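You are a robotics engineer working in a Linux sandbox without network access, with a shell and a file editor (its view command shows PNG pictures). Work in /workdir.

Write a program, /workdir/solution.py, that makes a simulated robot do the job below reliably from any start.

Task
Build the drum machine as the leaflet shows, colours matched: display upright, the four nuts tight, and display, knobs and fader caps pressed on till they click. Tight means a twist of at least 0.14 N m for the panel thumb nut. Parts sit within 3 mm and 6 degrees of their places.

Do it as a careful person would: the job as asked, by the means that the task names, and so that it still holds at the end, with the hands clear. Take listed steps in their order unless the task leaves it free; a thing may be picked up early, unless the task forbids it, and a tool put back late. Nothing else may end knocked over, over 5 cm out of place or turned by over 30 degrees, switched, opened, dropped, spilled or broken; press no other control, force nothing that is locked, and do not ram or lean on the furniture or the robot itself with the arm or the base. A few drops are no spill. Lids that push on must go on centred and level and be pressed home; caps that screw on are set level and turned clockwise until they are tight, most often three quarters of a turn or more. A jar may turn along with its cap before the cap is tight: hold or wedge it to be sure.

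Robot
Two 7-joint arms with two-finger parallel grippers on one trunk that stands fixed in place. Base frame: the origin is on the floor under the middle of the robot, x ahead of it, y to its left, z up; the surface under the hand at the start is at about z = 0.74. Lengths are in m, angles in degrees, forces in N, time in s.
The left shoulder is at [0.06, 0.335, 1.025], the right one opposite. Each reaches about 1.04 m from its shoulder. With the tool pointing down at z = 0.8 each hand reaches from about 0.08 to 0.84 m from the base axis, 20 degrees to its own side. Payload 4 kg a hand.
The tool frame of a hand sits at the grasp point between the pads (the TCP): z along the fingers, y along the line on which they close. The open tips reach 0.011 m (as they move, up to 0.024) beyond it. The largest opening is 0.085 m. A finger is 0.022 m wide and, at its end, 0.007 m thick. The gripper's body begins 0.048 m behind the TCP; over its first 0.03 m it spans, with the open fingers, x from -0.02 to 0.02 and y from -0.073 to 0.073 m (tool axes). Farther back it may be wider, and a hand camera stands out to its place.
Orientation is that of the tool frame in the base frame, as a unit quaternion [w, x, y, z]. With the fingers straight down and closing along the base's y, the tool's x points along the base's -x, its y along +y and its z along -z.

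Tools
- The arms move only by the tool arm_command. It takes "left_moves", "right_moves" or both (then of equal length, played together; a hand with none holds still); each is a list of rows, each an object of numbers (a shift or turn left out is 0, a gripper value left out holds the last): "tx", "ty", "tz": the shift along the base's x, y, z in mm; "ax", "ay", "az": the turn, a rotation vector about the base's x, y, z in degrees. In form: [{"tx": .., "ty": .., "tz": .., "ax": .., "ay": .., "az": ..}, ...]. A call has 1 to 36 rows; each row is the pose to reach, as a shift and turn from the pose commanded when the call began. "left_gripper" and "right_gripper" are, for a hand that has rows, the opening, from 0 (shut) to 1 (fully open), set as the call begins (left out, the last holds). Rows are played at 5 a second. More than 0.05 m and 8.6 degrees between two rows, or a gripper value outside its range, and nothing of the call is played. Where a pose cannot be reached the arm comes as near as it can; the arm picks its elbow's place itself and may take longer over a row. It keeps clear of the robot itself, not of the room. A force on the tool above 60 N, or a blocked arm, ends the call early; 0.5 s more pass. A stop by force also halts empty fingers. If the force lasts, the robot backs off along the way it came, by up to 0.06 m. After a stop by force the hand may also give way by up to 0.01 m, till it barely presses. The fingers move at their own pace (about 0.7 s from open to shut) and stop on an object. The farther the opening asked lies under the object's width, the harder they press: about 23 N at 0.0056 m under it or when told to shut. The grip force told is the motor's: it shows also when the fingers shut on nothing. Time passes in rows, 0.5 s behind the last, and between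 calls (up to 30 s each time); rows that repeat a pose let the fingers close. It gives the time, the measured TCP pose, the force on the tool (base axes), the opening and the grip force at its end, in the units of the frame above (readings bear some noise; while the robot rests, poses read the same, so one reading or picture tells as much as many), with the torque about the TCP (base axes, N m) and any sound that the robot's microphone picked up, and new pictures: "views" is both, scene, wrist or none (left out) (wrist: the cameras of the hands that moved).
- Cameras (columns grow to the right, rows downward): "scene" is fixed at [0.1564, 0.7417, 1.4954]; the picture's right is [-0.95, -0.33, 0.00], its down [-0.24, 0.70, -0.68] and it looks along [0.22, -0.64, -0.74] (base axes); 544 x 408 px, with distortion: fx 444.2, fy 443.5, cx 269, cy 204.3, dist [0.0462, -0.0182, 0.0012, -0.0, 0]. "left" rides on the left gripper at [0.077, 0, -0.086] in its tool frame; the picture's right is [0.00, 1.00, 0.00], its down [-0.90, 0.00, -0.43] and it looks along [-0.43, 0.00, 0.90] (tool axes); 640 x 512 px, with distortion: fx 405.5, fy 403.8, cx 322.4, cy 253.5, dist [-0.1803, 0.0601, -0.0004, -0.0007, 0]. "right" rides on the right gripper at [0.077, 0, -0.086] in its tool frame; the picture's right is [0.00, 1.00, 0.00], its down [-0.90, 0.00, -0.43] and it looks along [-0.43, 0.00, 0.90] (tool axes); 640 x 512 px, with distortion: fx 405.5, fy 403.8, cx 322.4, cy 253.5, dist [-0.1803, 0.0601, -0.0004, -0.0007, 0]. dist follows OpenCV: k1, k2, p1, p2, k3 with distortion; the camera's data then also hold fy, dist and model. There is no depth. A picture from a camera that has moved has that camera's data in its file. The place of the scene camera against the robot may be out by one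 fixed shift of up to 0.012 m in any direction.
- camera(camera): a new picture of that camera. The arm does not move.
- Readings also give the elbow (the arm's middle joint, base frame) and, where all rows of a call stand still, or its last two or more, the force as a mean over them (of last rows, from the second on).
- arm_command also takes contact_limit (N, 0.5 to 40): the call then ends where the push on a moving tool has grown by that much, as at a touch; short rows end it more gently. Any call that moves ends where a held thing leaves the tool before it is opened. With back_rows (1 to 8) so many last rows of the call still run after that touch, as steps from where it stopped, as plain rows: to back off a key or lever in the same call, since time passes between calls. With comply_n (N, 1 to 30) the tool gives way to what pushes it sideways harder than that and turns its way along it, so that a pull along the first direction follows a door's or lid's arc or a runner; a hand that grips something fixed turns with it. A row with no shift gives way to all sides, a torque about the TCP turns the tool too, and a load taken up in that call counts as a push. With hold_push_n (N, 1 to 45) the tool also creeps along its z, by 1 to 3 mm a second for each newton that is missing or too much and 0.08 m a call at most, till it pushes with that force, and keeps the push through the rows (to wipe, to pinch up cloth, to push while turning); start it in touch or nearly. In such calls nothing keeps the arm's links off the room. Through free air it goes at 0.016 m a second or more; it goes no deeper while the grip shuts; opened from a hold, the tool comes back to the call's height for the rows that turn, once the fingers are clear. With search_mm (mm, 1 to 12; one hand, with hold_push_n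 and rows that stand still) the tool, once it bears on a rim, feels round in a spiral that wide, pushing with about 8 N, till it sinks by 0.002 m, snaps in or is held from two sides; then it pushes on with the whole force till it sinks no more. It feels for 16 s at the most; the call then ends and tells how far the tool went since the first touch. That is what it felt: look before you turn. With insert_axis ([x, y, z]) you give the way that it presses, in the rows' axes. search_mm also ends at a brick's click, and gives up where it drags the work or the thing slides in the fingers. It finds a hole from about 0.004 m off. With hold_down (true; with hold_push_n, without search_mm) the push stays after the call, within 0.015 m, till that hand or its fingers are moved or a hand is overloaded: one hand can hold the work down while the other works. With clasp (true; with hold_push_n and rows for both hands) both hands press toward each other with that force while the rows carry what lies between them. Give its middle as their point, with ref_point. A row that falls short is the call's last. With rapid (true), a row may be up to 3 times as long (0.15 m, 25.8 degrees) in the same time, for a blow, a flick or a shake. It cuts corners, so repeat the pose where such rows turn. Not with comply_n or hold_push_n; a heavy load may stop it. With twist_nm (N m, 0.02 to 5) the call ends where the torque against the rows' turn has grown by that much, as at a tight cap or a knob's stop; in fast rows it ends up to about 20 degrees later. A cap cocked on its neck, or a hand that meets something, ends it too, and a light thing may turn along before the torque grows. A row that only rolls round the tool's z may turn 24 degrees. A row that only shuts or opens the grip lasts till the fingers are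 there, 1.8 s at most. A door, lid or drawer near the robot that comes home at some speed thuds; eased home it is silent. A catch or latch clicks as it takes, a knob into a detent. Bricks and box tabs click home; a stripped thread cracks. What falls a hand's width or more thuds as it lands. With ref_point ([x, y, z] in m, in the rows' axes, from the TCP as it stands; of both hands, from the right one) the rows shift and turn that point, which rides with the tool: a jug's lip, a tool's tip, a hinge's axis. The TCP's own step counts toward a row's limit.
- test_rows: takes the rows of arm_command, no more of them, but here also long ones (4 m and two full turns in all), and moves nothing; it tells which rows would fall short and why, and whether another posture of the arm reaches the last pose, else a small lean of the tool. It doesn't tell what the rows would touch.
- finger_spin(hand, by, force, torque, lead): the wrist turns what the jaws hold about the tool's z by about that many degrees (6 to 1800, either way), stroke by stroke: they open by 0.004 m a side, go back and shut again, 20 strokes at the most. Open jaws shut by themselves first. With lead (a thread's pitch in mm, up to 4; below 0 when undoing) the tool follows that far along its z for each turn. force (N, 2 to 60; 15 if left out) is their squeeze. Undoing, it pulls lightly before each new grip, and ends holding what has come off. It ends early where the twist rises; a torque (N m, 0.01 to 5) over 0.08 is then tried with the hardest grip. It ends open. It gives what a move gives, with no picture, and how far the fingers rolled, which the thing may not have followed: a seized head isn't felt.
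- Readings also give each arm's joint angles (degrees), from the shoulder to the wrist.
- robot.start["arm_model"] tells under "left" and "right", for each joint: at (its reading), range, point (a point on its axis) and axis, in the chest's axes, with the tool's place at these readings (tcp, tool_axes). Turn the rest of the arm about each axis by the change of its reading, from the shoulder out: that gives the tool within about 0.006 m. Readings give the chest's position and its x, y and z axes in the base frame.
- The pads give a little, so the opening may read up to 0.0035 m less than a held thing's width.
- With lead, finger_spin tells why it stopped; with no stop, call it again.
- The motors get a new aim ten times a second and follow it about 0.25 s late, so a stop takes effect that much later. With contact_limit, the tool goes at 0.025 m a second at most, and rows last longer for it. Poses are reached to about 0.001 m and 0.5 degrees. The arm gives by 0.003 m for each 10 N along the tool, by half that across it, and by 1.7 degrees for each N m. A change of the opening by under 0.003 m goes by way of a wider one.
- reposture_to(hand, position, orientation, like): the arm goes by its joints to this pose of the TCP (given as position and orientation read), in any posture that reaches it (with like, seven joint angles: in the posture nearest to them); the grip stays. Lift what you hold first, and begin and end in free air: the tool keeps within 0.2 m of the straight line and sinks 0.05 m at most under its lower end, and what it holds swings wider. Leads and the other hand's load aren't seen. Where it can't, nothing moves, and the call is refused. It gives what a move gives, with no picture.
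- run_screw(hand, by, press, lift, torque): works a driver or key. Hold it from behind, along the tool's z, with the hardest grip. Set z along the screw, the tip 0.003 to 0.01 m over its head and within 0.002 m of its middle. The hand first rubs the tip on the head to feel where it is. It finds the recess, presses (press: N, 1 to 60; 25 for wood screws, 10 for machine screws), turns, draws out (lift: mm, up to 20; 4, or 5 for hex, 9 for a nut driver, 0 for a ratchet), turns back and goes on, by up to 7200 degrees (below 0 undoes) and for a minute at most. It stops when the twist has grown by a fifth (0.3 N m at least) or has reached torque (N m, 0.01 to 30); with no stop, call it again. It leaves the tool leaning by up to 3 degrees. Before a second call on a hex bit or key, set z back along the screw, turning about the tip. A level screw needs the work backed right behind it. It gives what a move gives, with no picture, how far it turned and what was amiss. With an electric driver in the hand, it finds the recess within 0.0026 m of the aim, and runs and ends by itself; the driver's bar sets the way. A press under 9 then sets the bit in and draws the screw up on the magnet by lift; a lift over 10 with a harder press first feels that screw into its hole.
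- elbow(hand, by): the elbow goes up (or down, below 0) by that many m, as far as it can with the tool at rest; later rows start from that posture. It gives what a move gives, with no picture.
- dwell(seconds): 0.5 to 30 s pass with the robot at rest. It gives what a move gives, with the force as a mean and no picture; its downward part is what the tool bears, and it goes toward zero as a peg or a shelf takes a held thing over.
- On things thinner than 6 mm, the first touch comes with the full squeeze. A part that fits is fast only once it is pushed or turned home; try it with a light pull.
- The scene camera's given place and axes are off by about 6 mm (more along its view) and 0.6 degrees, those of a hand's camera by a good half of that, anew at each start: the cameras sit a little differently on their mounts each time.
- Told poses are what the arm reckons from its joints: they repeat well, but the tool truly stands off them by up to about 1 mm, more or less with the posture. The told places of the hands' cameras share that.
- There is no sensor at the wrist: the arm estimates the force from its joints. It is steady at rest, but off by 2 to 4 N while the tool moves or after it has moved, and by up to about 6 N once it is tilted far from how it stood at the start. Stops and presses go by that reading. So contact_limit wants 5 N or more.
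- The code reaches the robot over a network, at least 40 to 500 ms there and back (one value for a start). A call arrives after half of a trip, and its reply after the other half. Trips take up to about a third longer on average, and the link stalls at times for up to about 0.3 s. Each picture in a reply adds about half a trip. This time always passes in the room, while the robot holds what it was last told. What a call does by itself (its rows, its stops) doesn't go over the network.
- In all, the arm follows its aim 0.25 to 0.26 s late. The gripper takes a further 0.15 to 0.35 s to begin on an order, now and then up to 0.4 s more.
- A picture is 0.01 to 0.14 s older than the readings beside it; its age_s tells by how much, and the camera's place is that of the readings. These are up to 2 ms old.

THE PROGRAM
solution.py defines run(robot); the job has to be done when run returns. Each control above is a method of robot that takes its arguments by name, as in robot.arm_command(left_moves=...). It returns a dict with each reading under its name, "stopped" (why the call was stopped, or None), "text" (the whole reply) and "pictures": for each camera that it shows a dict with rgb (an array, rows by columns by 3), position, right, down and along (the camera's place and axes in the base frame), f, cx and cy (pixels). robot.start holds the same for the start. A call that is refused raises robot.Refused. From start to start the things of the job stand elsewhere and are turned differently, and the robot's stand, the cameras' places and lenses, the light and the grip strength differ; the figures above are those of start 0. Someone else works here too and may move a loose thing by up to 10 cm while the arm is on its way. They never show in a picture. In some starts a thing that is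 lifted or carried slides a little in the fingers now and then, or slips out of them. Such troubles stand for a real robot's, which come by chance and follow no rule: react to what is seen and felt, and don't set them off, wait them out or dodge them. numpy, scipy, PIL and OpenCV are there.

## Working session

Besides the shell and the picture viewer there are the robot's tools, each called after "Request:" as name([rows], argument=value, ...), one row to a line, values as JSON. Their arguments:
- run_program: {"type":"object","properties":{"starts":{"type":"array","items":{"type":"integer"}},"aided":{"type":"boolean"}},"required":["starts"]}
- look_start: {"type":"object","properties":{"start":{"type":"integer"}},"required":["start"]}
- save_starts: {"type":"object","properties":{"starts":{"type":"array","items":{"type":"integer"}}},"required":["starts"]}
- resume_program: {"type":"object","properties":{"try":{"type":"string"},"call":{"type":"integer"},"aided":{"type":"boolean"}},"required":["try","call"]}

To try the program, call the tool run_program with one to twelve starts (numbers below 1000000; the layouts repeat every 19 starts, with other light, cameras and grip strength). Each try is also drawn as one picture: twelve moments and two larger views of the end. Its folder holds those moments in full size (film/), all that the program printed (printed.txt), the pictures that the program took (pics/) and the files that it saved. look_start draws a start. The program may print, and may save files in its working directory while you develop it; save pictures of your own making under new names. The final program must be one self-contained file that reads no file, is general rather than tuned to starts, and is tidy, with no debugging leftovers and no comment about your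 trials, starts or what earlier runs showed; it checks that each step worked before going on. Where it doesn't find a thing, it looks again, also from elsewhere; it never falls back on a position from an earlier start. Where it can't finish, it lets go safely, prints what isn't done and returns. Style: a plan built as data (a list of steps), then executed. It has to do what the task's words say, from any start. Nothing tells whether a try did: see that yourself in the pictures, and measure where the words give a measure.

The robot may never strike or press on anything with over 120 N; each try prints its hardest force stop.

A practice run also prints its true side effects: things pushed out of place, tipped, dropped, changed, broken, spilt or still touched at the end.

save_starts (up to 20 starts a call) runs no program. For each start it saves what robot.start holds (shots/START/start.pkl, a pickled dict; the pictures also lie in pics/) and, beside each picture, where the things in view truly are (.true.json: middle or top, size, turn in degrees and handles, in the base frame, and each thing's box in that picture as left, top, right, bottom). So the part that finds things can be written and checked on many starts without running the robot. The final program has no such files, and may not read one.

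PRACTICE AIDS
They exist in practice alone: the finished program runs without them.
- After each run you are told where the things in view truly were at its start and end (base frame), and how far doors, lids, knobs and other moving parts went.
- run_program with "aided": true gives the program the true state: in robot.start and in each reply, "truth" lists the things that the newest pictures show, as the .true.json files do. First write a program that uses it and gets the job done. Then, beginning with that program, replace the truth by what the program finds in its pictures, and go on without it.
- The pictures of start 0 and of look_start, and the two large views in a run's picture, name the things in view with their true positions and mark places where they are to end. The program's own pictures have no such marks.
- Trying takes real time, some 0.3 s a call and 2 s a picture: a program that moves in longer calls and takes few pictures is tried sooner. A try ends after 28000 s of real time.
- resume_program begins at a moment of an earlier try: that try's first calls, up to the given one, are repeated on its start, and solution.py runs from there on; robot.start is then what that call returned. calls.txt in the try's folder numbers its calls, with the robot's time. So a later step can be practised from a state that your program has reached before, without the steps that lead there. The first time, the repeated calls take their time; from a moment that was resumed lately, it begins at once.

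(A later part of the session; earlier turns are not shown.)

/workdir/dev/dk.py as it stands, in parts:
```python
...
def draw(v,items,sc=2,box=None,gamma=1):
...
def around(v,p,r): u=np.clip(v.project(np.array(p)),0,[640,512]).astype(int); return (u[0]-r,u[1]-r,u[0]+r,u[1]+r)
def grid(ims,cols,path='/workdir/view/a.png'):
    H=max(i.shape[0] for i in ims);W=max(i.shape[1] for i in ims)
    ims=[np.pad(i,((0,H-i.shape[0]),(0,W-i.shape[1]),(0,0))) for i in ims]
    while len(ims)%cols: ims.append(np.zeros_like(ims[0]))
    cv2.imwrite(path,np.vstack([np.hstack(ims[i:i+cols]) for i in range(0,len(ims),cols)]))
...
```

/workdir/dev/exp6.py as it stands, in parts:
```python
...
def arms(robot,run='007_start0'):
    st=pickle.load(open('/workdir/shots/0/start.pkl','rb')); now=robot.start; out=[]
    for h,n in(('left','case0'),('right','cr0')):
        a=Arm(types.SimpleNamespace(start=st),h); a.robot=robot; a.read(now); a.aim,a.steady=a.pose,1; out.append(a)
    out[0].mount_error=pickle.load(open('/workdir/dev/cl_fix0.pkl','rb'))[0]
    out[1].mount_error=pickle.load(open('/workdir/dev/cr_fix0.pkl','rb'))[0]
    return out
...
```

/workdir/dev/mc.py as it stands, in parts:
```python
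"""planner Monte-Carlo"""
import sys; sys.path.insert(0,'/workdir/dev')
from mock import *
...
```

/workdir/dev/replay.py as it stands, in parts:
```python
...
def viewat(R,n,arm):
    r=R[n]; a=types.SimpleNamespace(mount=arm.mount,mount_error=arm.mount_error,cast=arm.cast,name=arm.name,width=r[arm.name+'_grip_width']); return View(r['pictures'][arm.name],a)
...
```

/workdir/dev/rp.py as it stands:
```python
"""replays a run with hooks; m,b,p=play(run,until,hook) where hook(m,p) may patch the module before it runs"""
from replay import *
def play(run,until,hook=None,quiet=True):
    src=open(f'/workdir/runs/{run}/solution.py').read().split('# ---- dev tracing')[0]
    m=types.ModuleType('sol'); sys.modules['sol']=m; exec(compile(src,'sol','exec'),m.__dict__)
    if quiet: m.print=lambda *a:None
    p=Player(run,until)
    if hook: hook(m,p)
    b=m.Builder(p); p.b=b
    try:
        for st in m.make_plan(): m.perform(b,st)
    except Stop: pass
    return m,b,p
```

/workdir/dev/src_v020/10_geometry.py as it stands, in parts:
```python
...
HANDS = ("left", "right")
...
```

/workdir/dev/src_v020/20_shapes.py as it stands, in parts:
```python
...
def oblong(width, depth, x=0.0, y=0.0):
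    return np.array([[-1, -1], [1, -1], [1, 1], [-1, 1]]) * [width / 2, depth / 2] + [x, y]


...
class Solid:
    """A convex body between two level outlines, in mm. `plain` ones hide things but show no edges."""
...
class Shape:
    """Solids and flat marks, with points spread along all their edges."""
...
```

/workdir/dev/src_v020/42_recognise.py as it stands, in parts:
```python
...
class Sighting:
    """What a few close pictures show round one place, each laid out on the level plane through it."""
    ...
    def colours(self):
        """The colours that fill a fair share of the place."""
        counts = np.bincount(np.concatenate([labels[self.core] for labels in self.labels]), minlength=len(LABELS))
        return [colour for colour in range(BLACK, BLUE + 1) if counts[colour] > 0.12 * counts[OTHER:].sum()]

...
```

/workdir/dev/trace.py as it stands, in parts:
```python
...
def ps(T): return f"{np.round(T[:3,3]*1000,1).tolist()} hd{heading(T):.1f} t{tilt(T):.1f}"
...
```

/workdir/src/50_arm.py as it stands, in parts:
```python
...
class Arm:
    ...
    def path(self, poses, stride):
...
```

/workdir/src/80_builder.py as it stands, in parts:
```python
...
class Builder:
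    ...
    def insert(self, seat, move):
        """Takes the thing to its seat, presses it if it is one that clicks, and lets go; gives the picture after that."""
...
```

View /workdir/view/a.png

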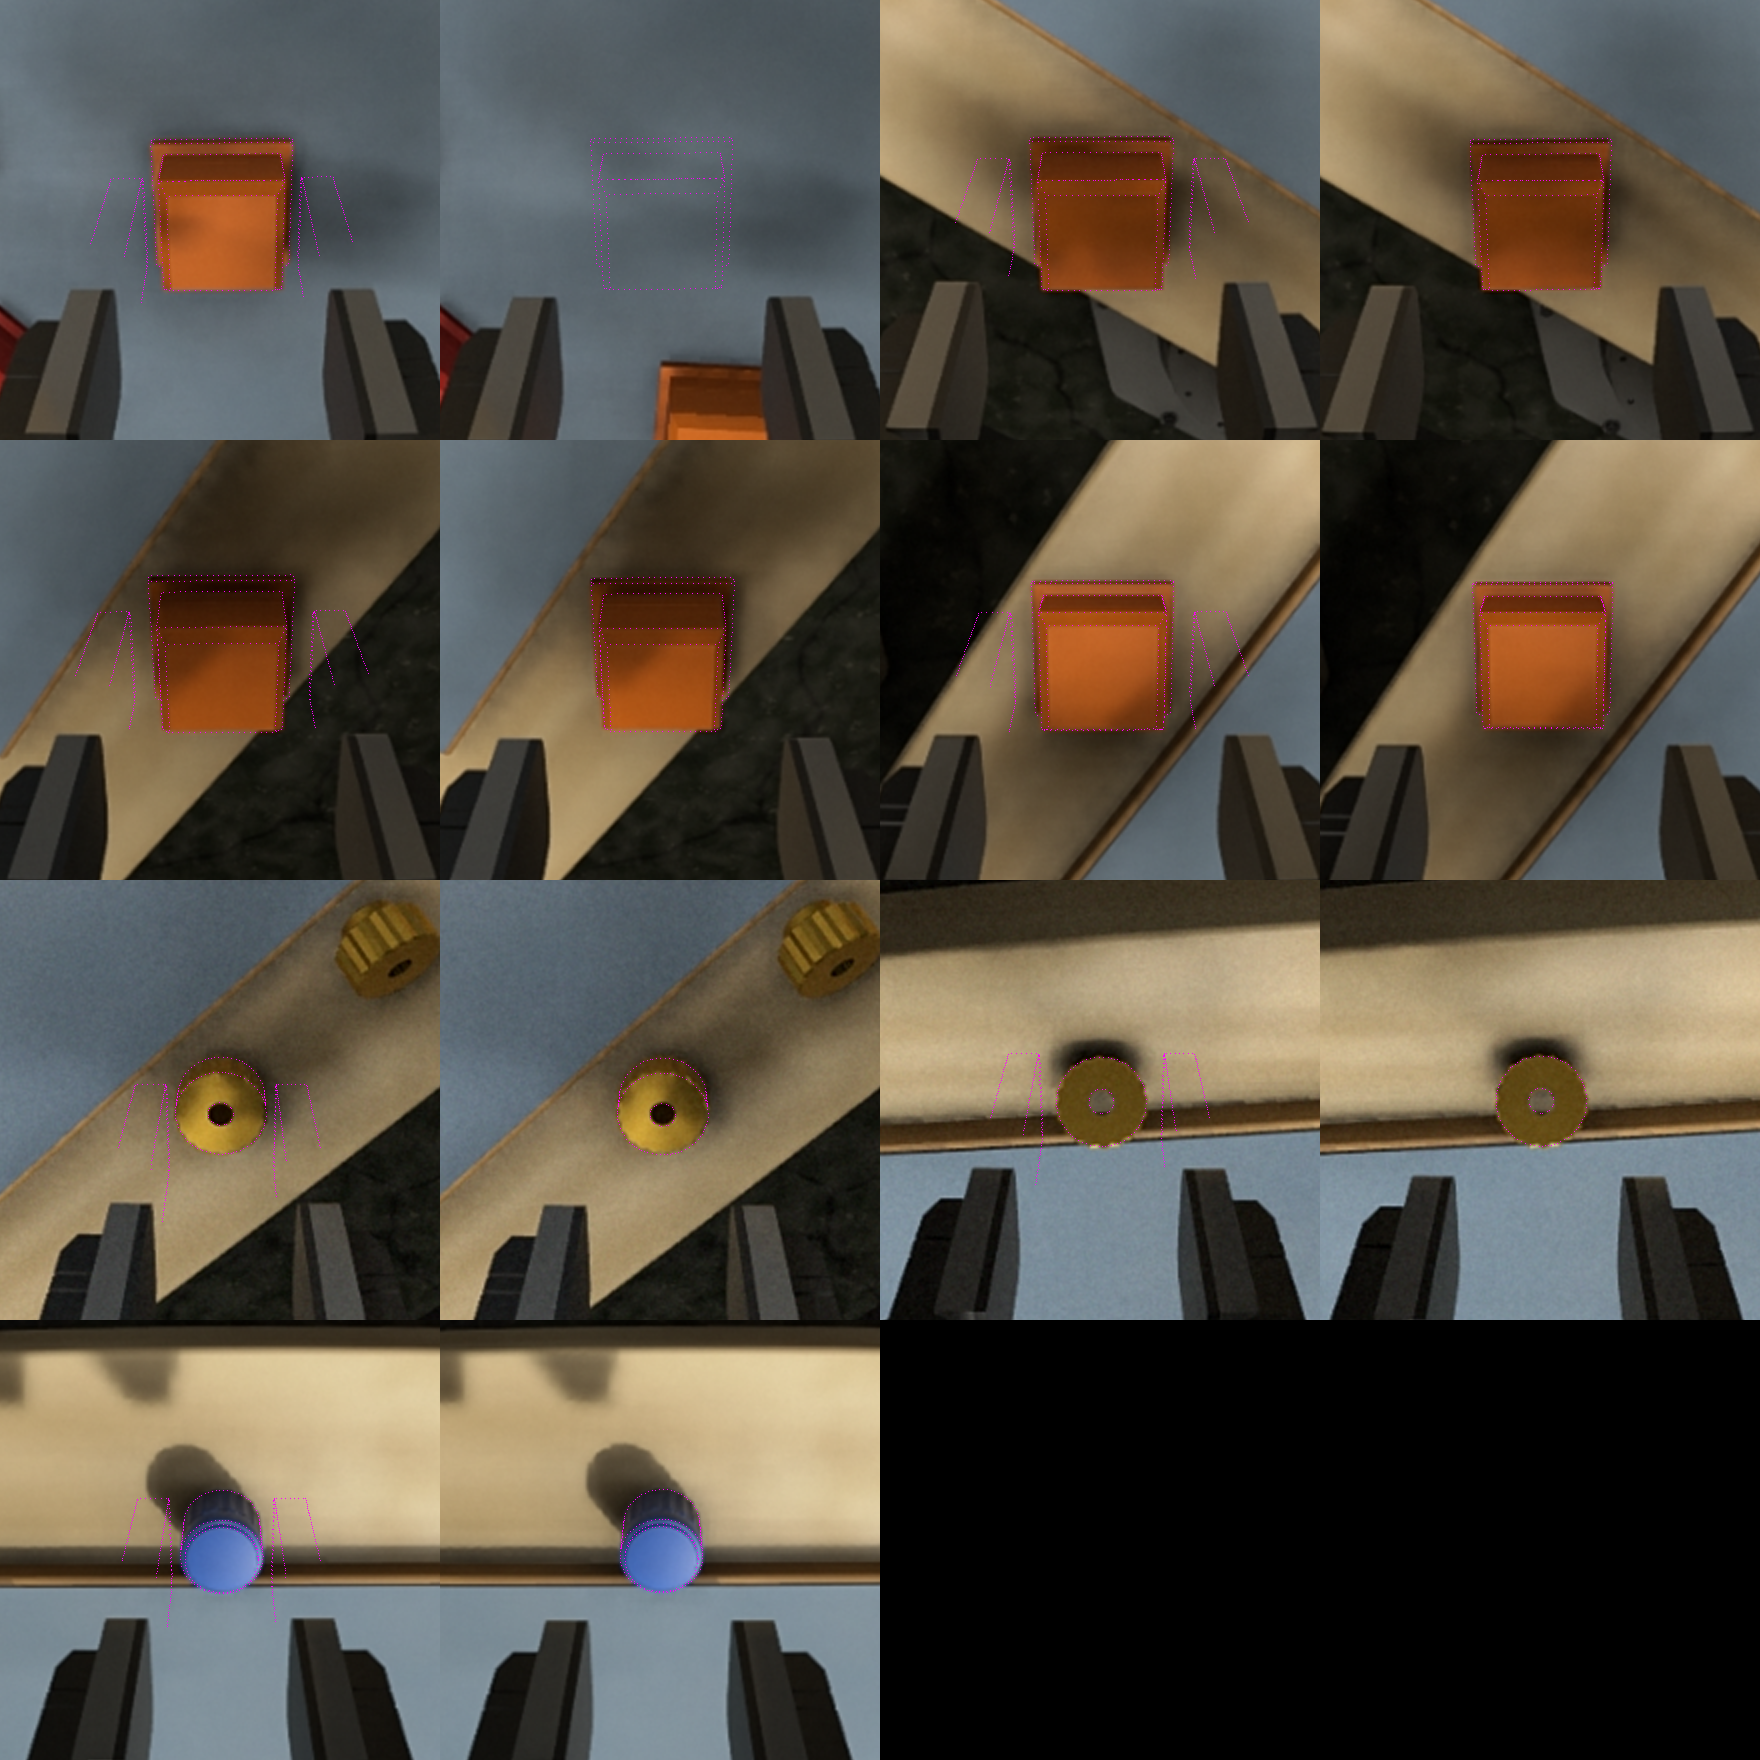

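View /workdir/view/b.png

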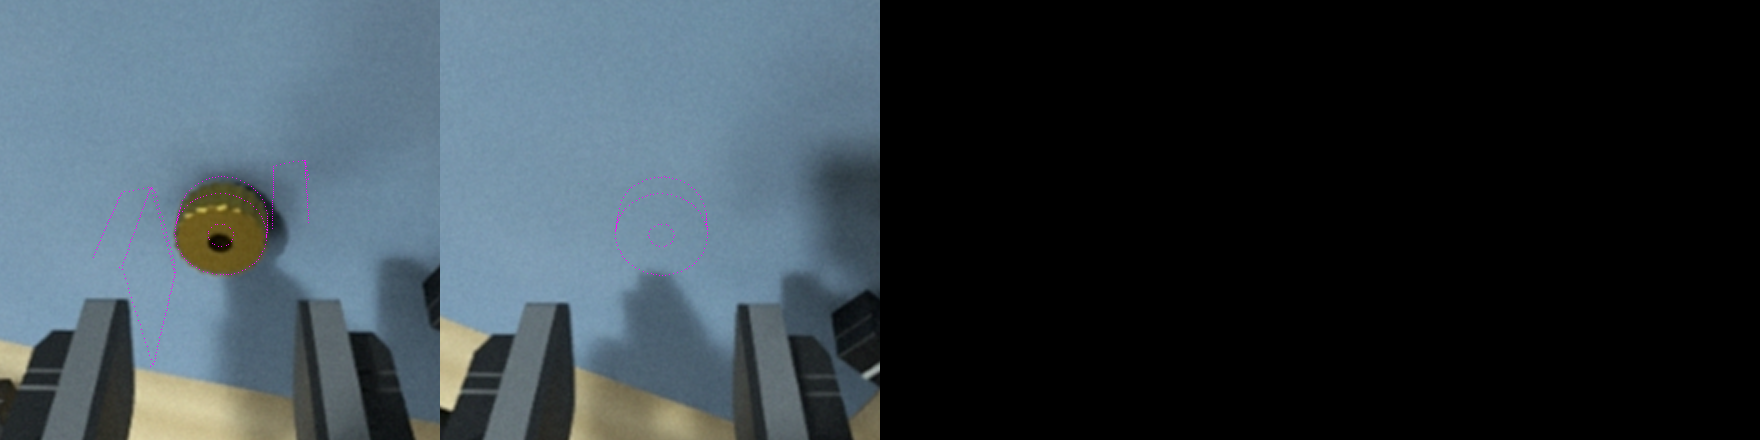

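```bash
cd /workdir && cat > /tmp/a.py <<'E'
import sys,time; sys.path.insert(0,'/workdir/dev')
from rp import *
ims=[]
m,b,p=play('021_start36',78)
mat=b.bench.mat; print(ps(mat.pose))
for n,h in ((149,'left'),(156,'left'),(163,'left'),(256,'right'),(415,'right'),(507,'left')):
    arm=b.rig.arms[HANDS.index(h)]; v=viewat(p.R,n,arm)
    sh=Shape([Solid(oblong(846,328),-8.7,0)],spacing=1)
    ims.append(draw(v,[(sh,mat.pose)],3,(200,130,440,330)))
grid(ims,3)
E
python3 /tmp/a.py
```

```text
[482.07  89.47 748.7 ] hd -90.13 tilt 0.00
```

View /workdir/view/a.png

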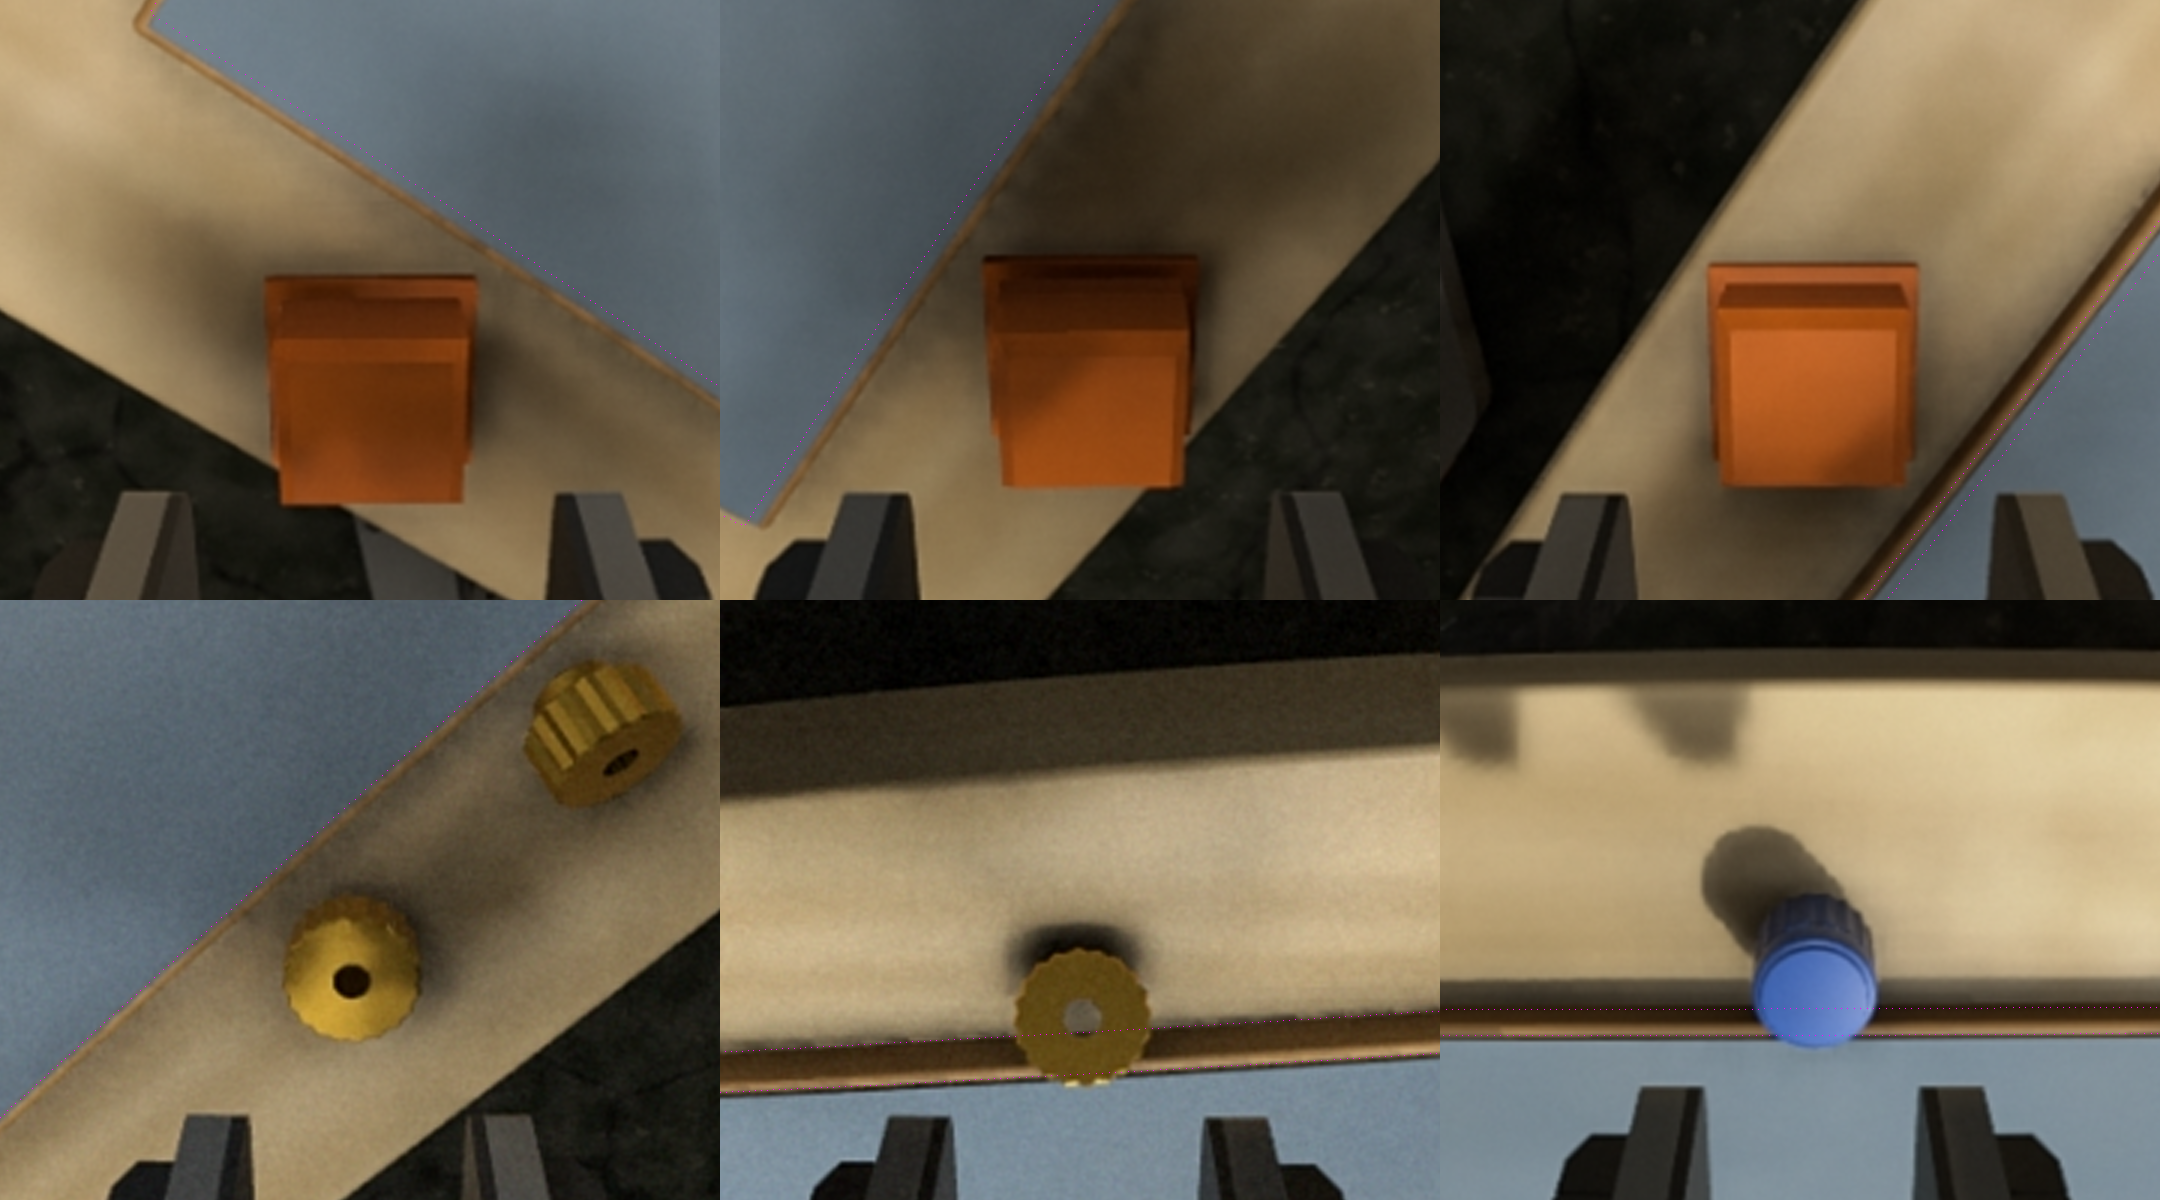

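```bash
cd /workdir && cat > /tmp/a.py <<'E'
import sys,time; sys.path.insert(0,'/workdir/dev')
from rp import *
ims=[]
def hook(m,p):
    f=m.Sighting.verdicts
    def verdicts(s):
        r=f(s)
        if p.n>380:
            print(p.n,s.colours(),[(round(a,2),t.kind.name) for a,_,t in r[:3]])
            for v,l in zip(s.views,s.labels):
                box=around(v,s.place,70)
                ims.append(draw(v,[],2,box)); L=cv2.copyMakeBorder(PAL[v.labels],200,200,200,200,0)[box[1]+200:box[3]+200,box[0]+200:box[2]+200]
                ims.append(cv2.resize(L,None,fx=2,fy=2,interpolation=0)); ims.append(cv2.resize(PAL[l],(280,280),interpolation=0))
        return r
    m.Sighting.verdicts=verdicts
m,b,p=play('021_start22',392,hook)
grid(ims,6)
E
python3 /tmp/a.py
```

```text
385 [8] []
390 [5, 8] [(np.float64(1.32), 'nut'), (np.float64(1.01), 'nut'), (np.float64(0.84), 'knob')]
391 [5, 8] []
```

View /workdir/view/a.png

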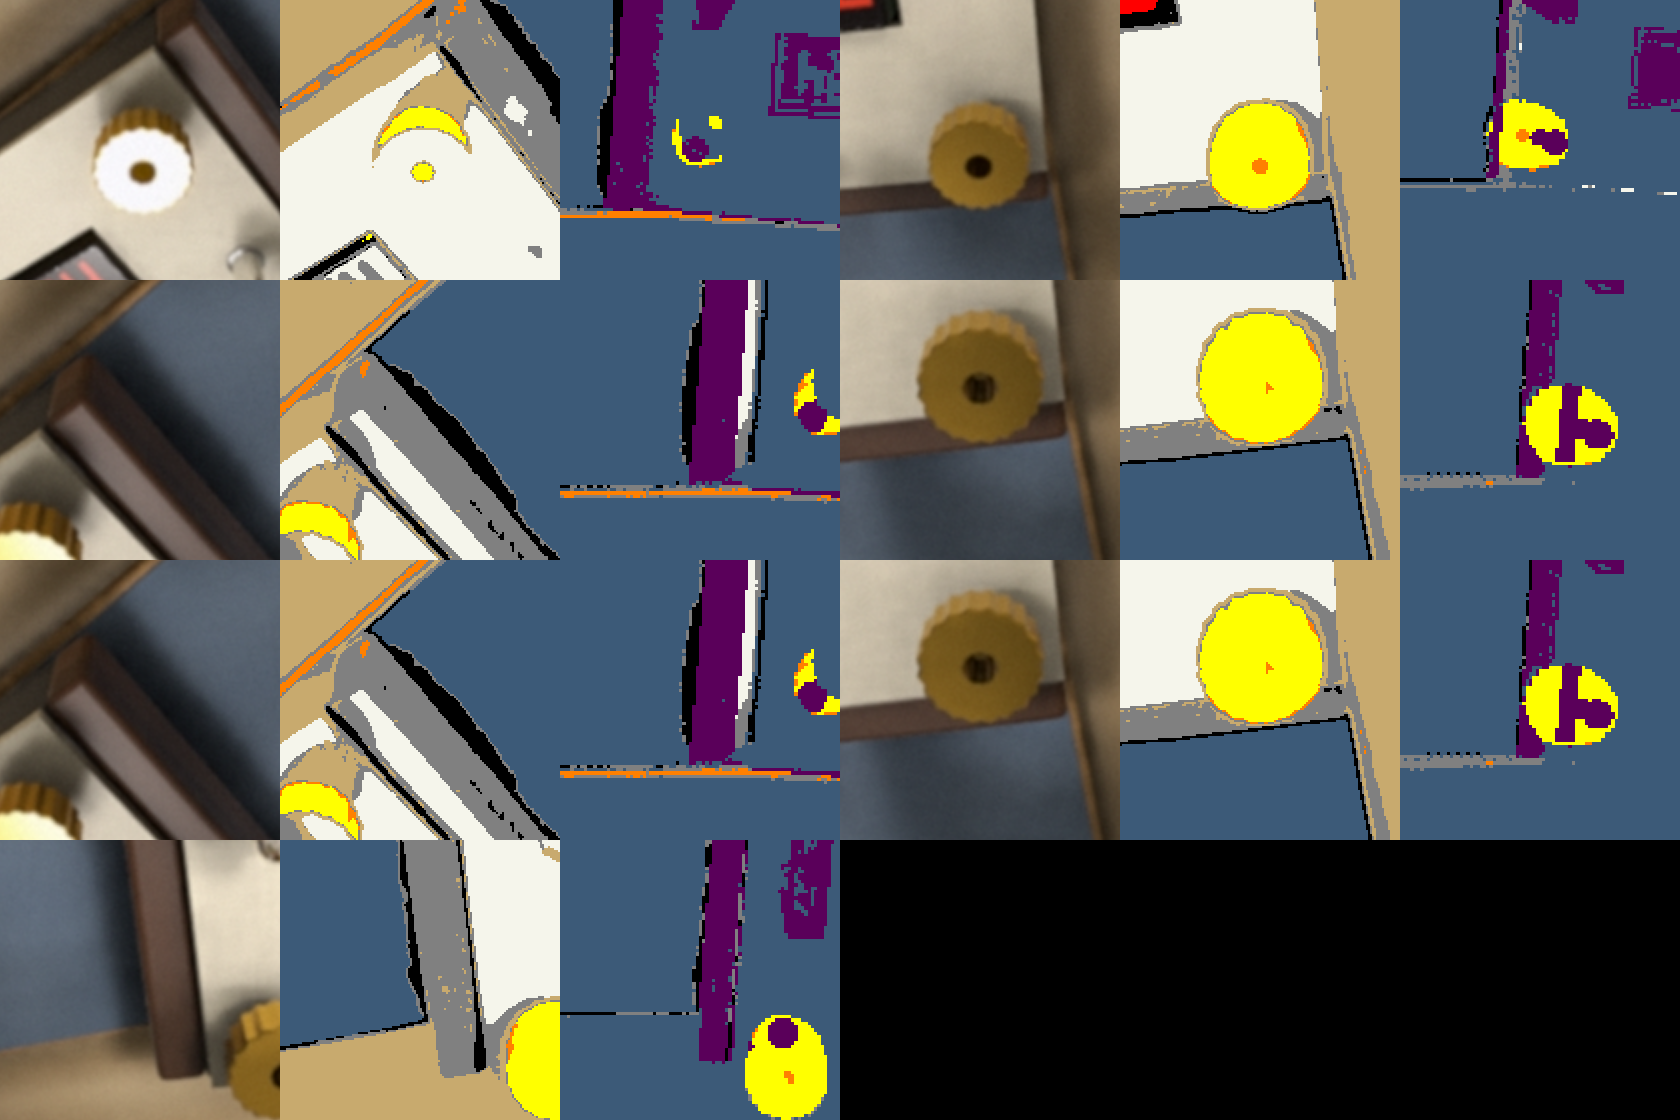

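```bash
cd /workdir && for s in 34 36 27; do echo == $s; grep "twist_nm\|finger_sp\|STEP.*nut\|pressed" runs/021_start$s/log.txt | sed 's/arm_comma//; s/{.twist_nm.: 0.2}//; s/the twist at the wrist rose to the torque asked for/TWIST/' | cut -c1-150; done
```

```text
== 34
[584 #164] STEP fit the rear left nut
[649 #186]      left  [603.6, 202.7, 804.5] F [-3.7, -0.1, -1.8] w 0.0184 Tz 0.05 j7 96 []
[662 #190]      left  [603.4, 201.6, 804.2] F [-3.1, 1.8, -1.1] w 0.0184 Tz 0.22 j7 87 []
[676 #194]      left  [603.4, 201.6, 805.0] F [-3.6, 3.4, -2.0] w 0.02 Tz 0.14 j7 93 []
[688 #198]      left  [603.2, 201.5, 804.5] F [-2.4, -1.9, -1.6] w 0.0196 Tz 0.27 j7 90 []
[700 #202]      left  [603.4, 202.0, 804.7] F [-4.6, 1.9, 0.1] w 0.0184 Tz -0.06 j7 93 []
[714 #206]      left  [603.8, 202.0, 804.1] F [-2.3, 1.5, -0.4] w 0.0196 Tz 0.13 j7 83 ['stopped in row 13: the torque grew by the amount asked']
[761 #208]     finger_sp left  [603.2, 201.5, 802.4] F [-1.8, 0.3, -1.0] w 0.0296 ['fingers rolled: 450.0', 'strokes: 4']
[780 #210]     finger_sp left  [603.1, 201.3, 805.4] F [-1.8, -0.3, -0.4] w 0.0288 ['fingers rolled: 149.0', 'strokes: 3', 'stopped: TWIST']
[783 #212] STEP fit the front left nut
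[832 #229]      left  [458.3, 201.5, 804.9] F [-2.3, -0.9, -0.3] w 0.0184 Tz 0.03 j7 -42 ['stopped in row 7: the torque grew by the amount asked']
[870 #231]     finger_sp left  [458.8, 202.4, 803.0] F [-0.8, -0.3, -0.6] w 0.0284 ['fingers rolled: 450.0', 'strokes: 4']
[906 #233]     finger_sp left  [459.3, 202.0, 804.5] F [-1.7, 0.1, -0.1] w 0.0284 ['fingers rolled: 450.0', 'strokes: 4']
[951 #235]     finger_sp left  [459.1, 201.7, 804.5] F [-1.4, 1.1, -2.5] w 0.0284 ['fingers rolled: 450.0', 'strokes: 4']
[987 #237]     finger_sp left  [459.0, 201.6, 803.8] F [-0.7, 0.0, -0.5] w 0.0284 ['fingers rolled: 450.0', 'strokes: 4']
[1026 #239]     finger_sp left  [459.0, 201.9, 804.9] F [-2.2, 0.2, -1.0] w 0.0288 ['fingers rolled: 273.0', 'strokes: 4', 'stopped: TWIST']
[1030 #241] STEP fit the front right nut
[1086 #258]      left  [458.1, -22.4, 803.5] F [-2.7, -0.6, -0.8] w 0.0184 Tz 0.09 j7 79 []
[1098 #262]      left  [458.5, -22.2, 803.9] F [-3.7, -2.3, 0.4] w 0.0196 Tz 0.11 j7 91 []
[1111 #266]      left  [458.2, -22.6, 804.1] F [-3.2, -0.4, -1.1] w 0.0184 Tz 0.18 j7 85 []
[1123 #270]      left  [458.2, -22.3, 803.3] F [-3.4, -0.7, -0.4] w 0.02 Tz 0.17 j7 88 []
[1132 #274]      left  [457.9, -22.7, 803.8] F [-3.5, 1.6, -1.5] w 0.0184 Tz 0.07 j7 -58 ['stopped in row 3: the torque grew by the amount asked']
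[1159 #276]     finger_sp left  [458.4, -22.8, 802.6] F [-1.5, -0.9, -0.7] w 0.0284 ['fingers rolled: 450.0', 'strokes: 3']
[1205 #278]     finger_sp left  [458.5, -21.8, 803.3] F [-3.8, 0.2, -0.7] w 0.0284 ['fingers rolled: 450.0', 'strokes: 4']
[1235 #280]     finger_sp left  [457.9, -22.2, 804.7] F [-2.8, -0.4, -0.4] w 0.0288 ['fingers rolled: 178.0', 'strokes: 4', 'stopped: TWIST']
[1238 #282] STEP fit the rear right nut
[1361 #316]      right  [601.6, -23.4, 803.8] F [-1.6, 2.3, -1.6] w 0.0184 Tz -0.03 j7 -112 []
[1375 #320]      right  [601.4, -23.5, 803.9] F [0.0, 0.1, -0.9] w 0.0184 Tz 0.01 j7 -107 []
[1389 #324]      right  [601.6, -23.4, 804.2] F [-1.2, 2.3, -0.8] w 0.0184 Tz -0.04 j7 -110 []
[1403 #328]      right  [601.2, -23.2, 804.2] F [-0.7, 1.6, -1.7] w 0.0184 Tz 0.08 j7 -108 []
[1415 #332]      right  [601.2, -23.6, 804.0] F [-1.0, -0.5, -1.5] w 0.0184 Tz 0.03 j7 -106 []
[1430 #336]      right  [601.3, -23.5, 803.8] F [0.2, 0.4, -4.7] w 0.0184 Tz 0.07 j7 -108 []
[1444 #340]      right  [601.2, -23.7, 803.8] F [-0.4, -3.9, -2.1] w 0.0184 Tz -0.06 j7 -113 []
[1485 #342]     finger_sp right  [601.5, -23.4, 802.7] F [-0.4, 0.5, -2.4] w 0.0284 ['fingers rolled: 283.0', 'strokes: 4', 'stopped: TWIST']
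== 36
[795 #249] STEP fit the rear left nut
[931 #291]      left  [602.8, 202.6, 804.4] F [-3.1, -0.5, -0.8] w 0.0196 Tz 0.13 j7 96 []
[942 #295]      left  [603.0, 202.6, 804.6] F [-4.1, 0.6, -0.1] w 0.0184 Tz 0.07 j7 94 []
[953 #299]      left  [602.0, 201.7, 803.6] F [-2.6, -2.9, -0.7] w 0.0184 Tz 0.14 j7 95 []
[963 #303]      left  [602.2, 202.2, 804.3] F [-3.6, -1.5, -1.0] w 0.0184 Tz 0.1 j7 90 []
[972 #307]      left  [602.5, 202.3, 804.6] F [-0.5, 0.1, -0.5] w 0.0196 Tz 0.11 j7 -42 ['stopped in row 5: the torque grew by the amount asked']
[1007 #309]     finger_sp left  [602.3, 202.7, 804.3] F [-0.6, 0.6, -1.0] w 0.0291 ['fingers rolled: 450.0', 'strokes: 4']
[1043 #311]     finger_sp left  [602.2, 202.2, 802.8] F [-1.3, -0.6, -0.2] w 0.0291 ['fingers rolled: 450.0', 'strokes: 4']
[1071 #313]     finger_sp left  [602.1, 202.2, 804.8] F [1.7, -1.1, 0.7] w 0.0284 ['fingers rolled: 138.0', 'strokes: 3', 'stopped: TWIST']
[1074 #315] STEP fit the front left nut
[1138 #334]      left  [458.8, 202.8, 803.8] F [-1.0, 2.1, 0.5] w 0.0184 Tz 0.07 j7 53 []
[1147 #338]      left  [459.0, 202.5, 804.6] F [-0.9, 1.7, -0.9] w 0.0184 Tz 0.1 j7 86 []
[1158 #342]      left  [458.4, 202.5, 804.3] F [-3.6, 1.6, 0.4] w 0.0196 Tz 0.0 j7 64 []
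[1170 #346]      left  [458.5, 202.1, 804.8] F [-0.4, 0.5, 0.4] w 0.0196 Tz 0.2 j7 90 []
[1180 #350]      left  [458.6, 202.4, 804.2] F [-1.9, -0.6, -0.5] w 0.0196 Tz 0.21 j7 68 []
[1191 #354]      left  [459.4, 202.9, 803.8] F [-1.5, 1.5, -0.6] w 0.02 Tz 0.1 j7 67 []
[1202 #358]      left  [458.4, 202.1, 804.0] F [-0.6, -1.5, 0.5] w 0.0184 Tz 0.16 j7 72 []
[1213 #362]      left  [458.6, 202.2, 803.6] F [-0.4, 0.7, -0.3] w 0.0184 Tz 0.09 j7 67 []
[1242 #364]     finger_sp left  [458.7, 202.3, 802.3] F [0.4, -0.3, -0.8] w 0.0284 ['fingers rolled: 204.0', 'strokes: 4', 'stopped: TWIST']
[1245 #366] STEP fit the front right nut
[1287 #383]      left  [458.1, -21.7, 803.6] F [-1.6, -1.0, -0.6] w 0.0196 Tz 0.08 j7 88 []
[1300 #387]      left  [458.7, -21.5, 804.1] F [-0.1, 0.0, -1.1] w 0.0184 Tz 0.03 j7 86 []
[1311 #391]      left  [458.2, -21.6, 804.2] F [-0.5, -0.9, 0.0] w 0.0196 Tz 0.0 j7 84 []
[1322 #395]      left  [458.2, -21.7, 804.1] F [-3.1, 1.2, -0.7] w 0.0184 Tz 0.11 j7 84 []
[1332 #399]      left  [458.1, -21.7, 804.3] F [-2.5, -0.5, -0.8] w 0.02 Tz 0.13 j7 91 []
[1344 #403]      left  [458.2, -21.4, 803.6] F [-0.2, -0.6, -2.6] w 0.0184 Tz 0.09 j7 84 []
[1358 #407]      left  [458.2, -21.5, 804.0] F [0.2, -0.2, -0.2] w 0.02 Tz 0.15 j7 87 ['stopped in row 12: the torque grew by the amount asked']
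[1399 #409]     finger_sp left  [457.8, -22.0, 802.5] F [0.8, -0.2, -1.7] w 0.0304 ['fingers rolled: 401.0', 'strokes: 4', 'stopped: TWIST']
[1402 #411] STEP fit the rear right nut
[1500 #445]      right  [602.1, -23.0, 804.0] F [-1.4, -4.6, 0.1] w 0.0184 Tz 0.06 j7 -104 []
[1512 #449]      right  [602.5, -21.8, 804.0] F [1.1, -0.6, -1.0] w 0.0184 Tz -0.08 j7 -110 []
[1525 #453]      right  [602.2, -21.5, 803.8] F [0.7, -1.3, -2.0] w 0.0184 Tz -0.12 j7 -108 []
[1538 #457]      right  [602.3, -21.4, 803.7] F [-0.1, 1.7, -0.2] w 0.0184 Tz -0.02 j7 -112 []
[1550 #461]      right  [602.2, -21.5, 803.6] F [-0.6, 3.4, -2.6] w 0.0184 Tz -0.05 j7 -109 []
[1563 #465]      right  [602.1, -21.7, 803.9] F [-0.2, -0.3, -4.0] w 0.0184 Tz 0.03 j7 -104 []
[1576 #469]      right  [601.9, -21.8, 804.0] F [0.7, -0.2, -3.9] w 0.0184 Tz -0.04 j7 -108 []
[1617 #471]     finger_sp right  [602.2, -22.3, 802.4] F [-0.1, 0.8, -0.6] w 0.0284 ['fingers rolled: 231.0', 'strokes: 4', 'stopped: TWIST']
== 27
[956 #277] STEP fit the rear left nut
[1006 #296]      right  [515.5, 16.2, 804.8] F [0.3, -0.4, -0.7] w 0.0192 Tz 0.01 j7 102 ['stopped in row 2: the torque grew by the amount asked']
[1031 #298]     finger_sp right  [515.8, 16.2, 804.1] F [0.3, -0.8, 0.7] w 0.0291 ['fingers rolled: 450.0', 'strokes: 3']
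[1075 #300]     finger_sp right  [514.8, 16.0, 805.3] F [-0.8, -0.5, 0.0] w 0.0284 ['fingers rolled: 450.0', 'strokes: 4']
[1111 #302]     finger_sp right  [515.9, 16.1, 803.4] F [-0.7, -1.0, -0.7] w 0.0284 ['fingers rolled: 450.0', 'strokes: 4']
[1156 #304]     finger_sp right  [516.0, 15.7, 803.8] F [-1.6, -1.1, -0.7] w 0.0284 ['fingers rolled: 450.0', 'strokes: 4']
[1198 #306]     finger_sp right  [516.5, 16.0, 803.2] F [0.2, -0.5, -0.8] w 0.0284 ['fingers rolled: 373.0', 'strokes: 5', 'stopped: TWIST']
[1201 #308] STEP fit the front left nut
[1270 #329]      right  [659.5, 11.0, 804.3] F [-0.2, -0.5, 0.4] w 0.0184 Tz 0.0 j7 -131 []
[1288 #333]      right  [659.5, 11.3, 804.3] F [-0.7, -0.3, -0.5] w 0.0196 Tz 0.07 j7 -133 []
[1303 #337]      right  [659.4, 11.2, 804.2] F [-0.5, -0.8, 0.1] w 0.0184 Tz 0.0 j7 -133 []
[1317 #341]      right  [659.2, 11.5, 804.0] F [0.6, 0.9, -1.7] w 0.0196 Tz 0.11 j7 -131 []
[1334 #345]      right  [659.5, 11.6, 804.2] F [0.5, -0.6, -0.6] w 0.0192 Tz 0.05 j7 -131 []
[1349 #349]      right  [659.6, 11.4, 803.6] F [0.0, 0.2, -1.6] w 0.0196 Tz 0.09 j7 -131 []
[1400 #351]     finger_sp right  [659.7, 11.3, 802.6] F [-1.4, -1.1, 0.3] w 0.0296 ['fingers rolled: 391.0', 'strokes: 5', 'stopped: TWIST']
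[1404 #353] STEP fit the front right nut
[1456 #371]      left  [665.2, 234.9, 803.2] F [-1.7, -3.5, 0.7] w 0.0196 Tz 0.04 j7 103 []
[1468 #375]      left  [665.5, 235.0, 804.2] F [-1.6, -3.7, 0.6] w 0.0196 Tz 0.18 j7 106 []
[1478 #379]      left  [665.7, 235.2, 803.1] F [0.6, -0.4, 0.4] w 0.0196 Tz 0.11 j7 -45 ['stopped in row 5: the torque grew by the amount asked']
[1514 #381]     finger_sp left  [665.1, 235.3, 802.2] F [1.1, 0.4, 0.0] w 0.0291 ['fingers rolled: 450.0', 'strokes: 4']
[1550 #383]     finger_sp left  [665.8, 235.0, 804.0] F [0.4, 0.1, 1.5] w 0.03 ['fingers rolled: 450.0', 'strokes: 4']
[1594 #385]     finger_sp left  [665.4, 234.7, 804.5] F [-0.6, -1.1, -0.2] w 0.0296 ['fingers rolled: 450.0', 'strokes: 4']
[1622 #387]     finger_sp left  [665.1, 234.9, 804.1] F [1.1, -0.4, -0.1] w 0.0288 ['fingers rolled: 153.0', 'strokes: 4', 'stopped: TWIST']
[1625 #389] STEP fit the rear right nut
[1670 #406]      left  [521.0, 239.4, 804.1] F [1.8, 0.2, 0.4] w 0.0192 Tz 0.1 j7 72 []
[1680 #410]      left  [521.1, 239.3, 804.4] F [0.0, -0.7, -0.3] w 0.02 Tz 0.08 j7 80 []
[1690 #414]      left  [521.4, 239.3, 804.5] F [1.0, -0.4, 0.1] w 0.0184 Tz 0.02 j7 -40 ['stopped in row 5: the torque grew by the amount asked']
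[1725 #416]     finger_sp left  [521.0, 239.0, 803.6] F [0.9, -1.4, 0.3] w 0.0284 ['fingers rolled: 450.0', 'strokes: 4']
[1760 #418]     finger_sp left  [521.2, 239.3, 803.9] F [0.5, -0.7, 0.2] w 0.0284 ['fingers rolled: 450.0', 'strokes: 4']
[1806 #420]     finger_sp left  [520.3, 239.2, 803.9] F [0.7, 0.1, 0.1] w 0.0288 ['fingers rolled: 450.0', 'strokes: 4']
[1836 #422]     finger_sp left  [520.4, 239.1, 805.3] F [0.6, -0.5, 0.2] w 0.0288 ['fingers rolled: 223.0', 'strokes: 4', 'stopped: TWIST']
```

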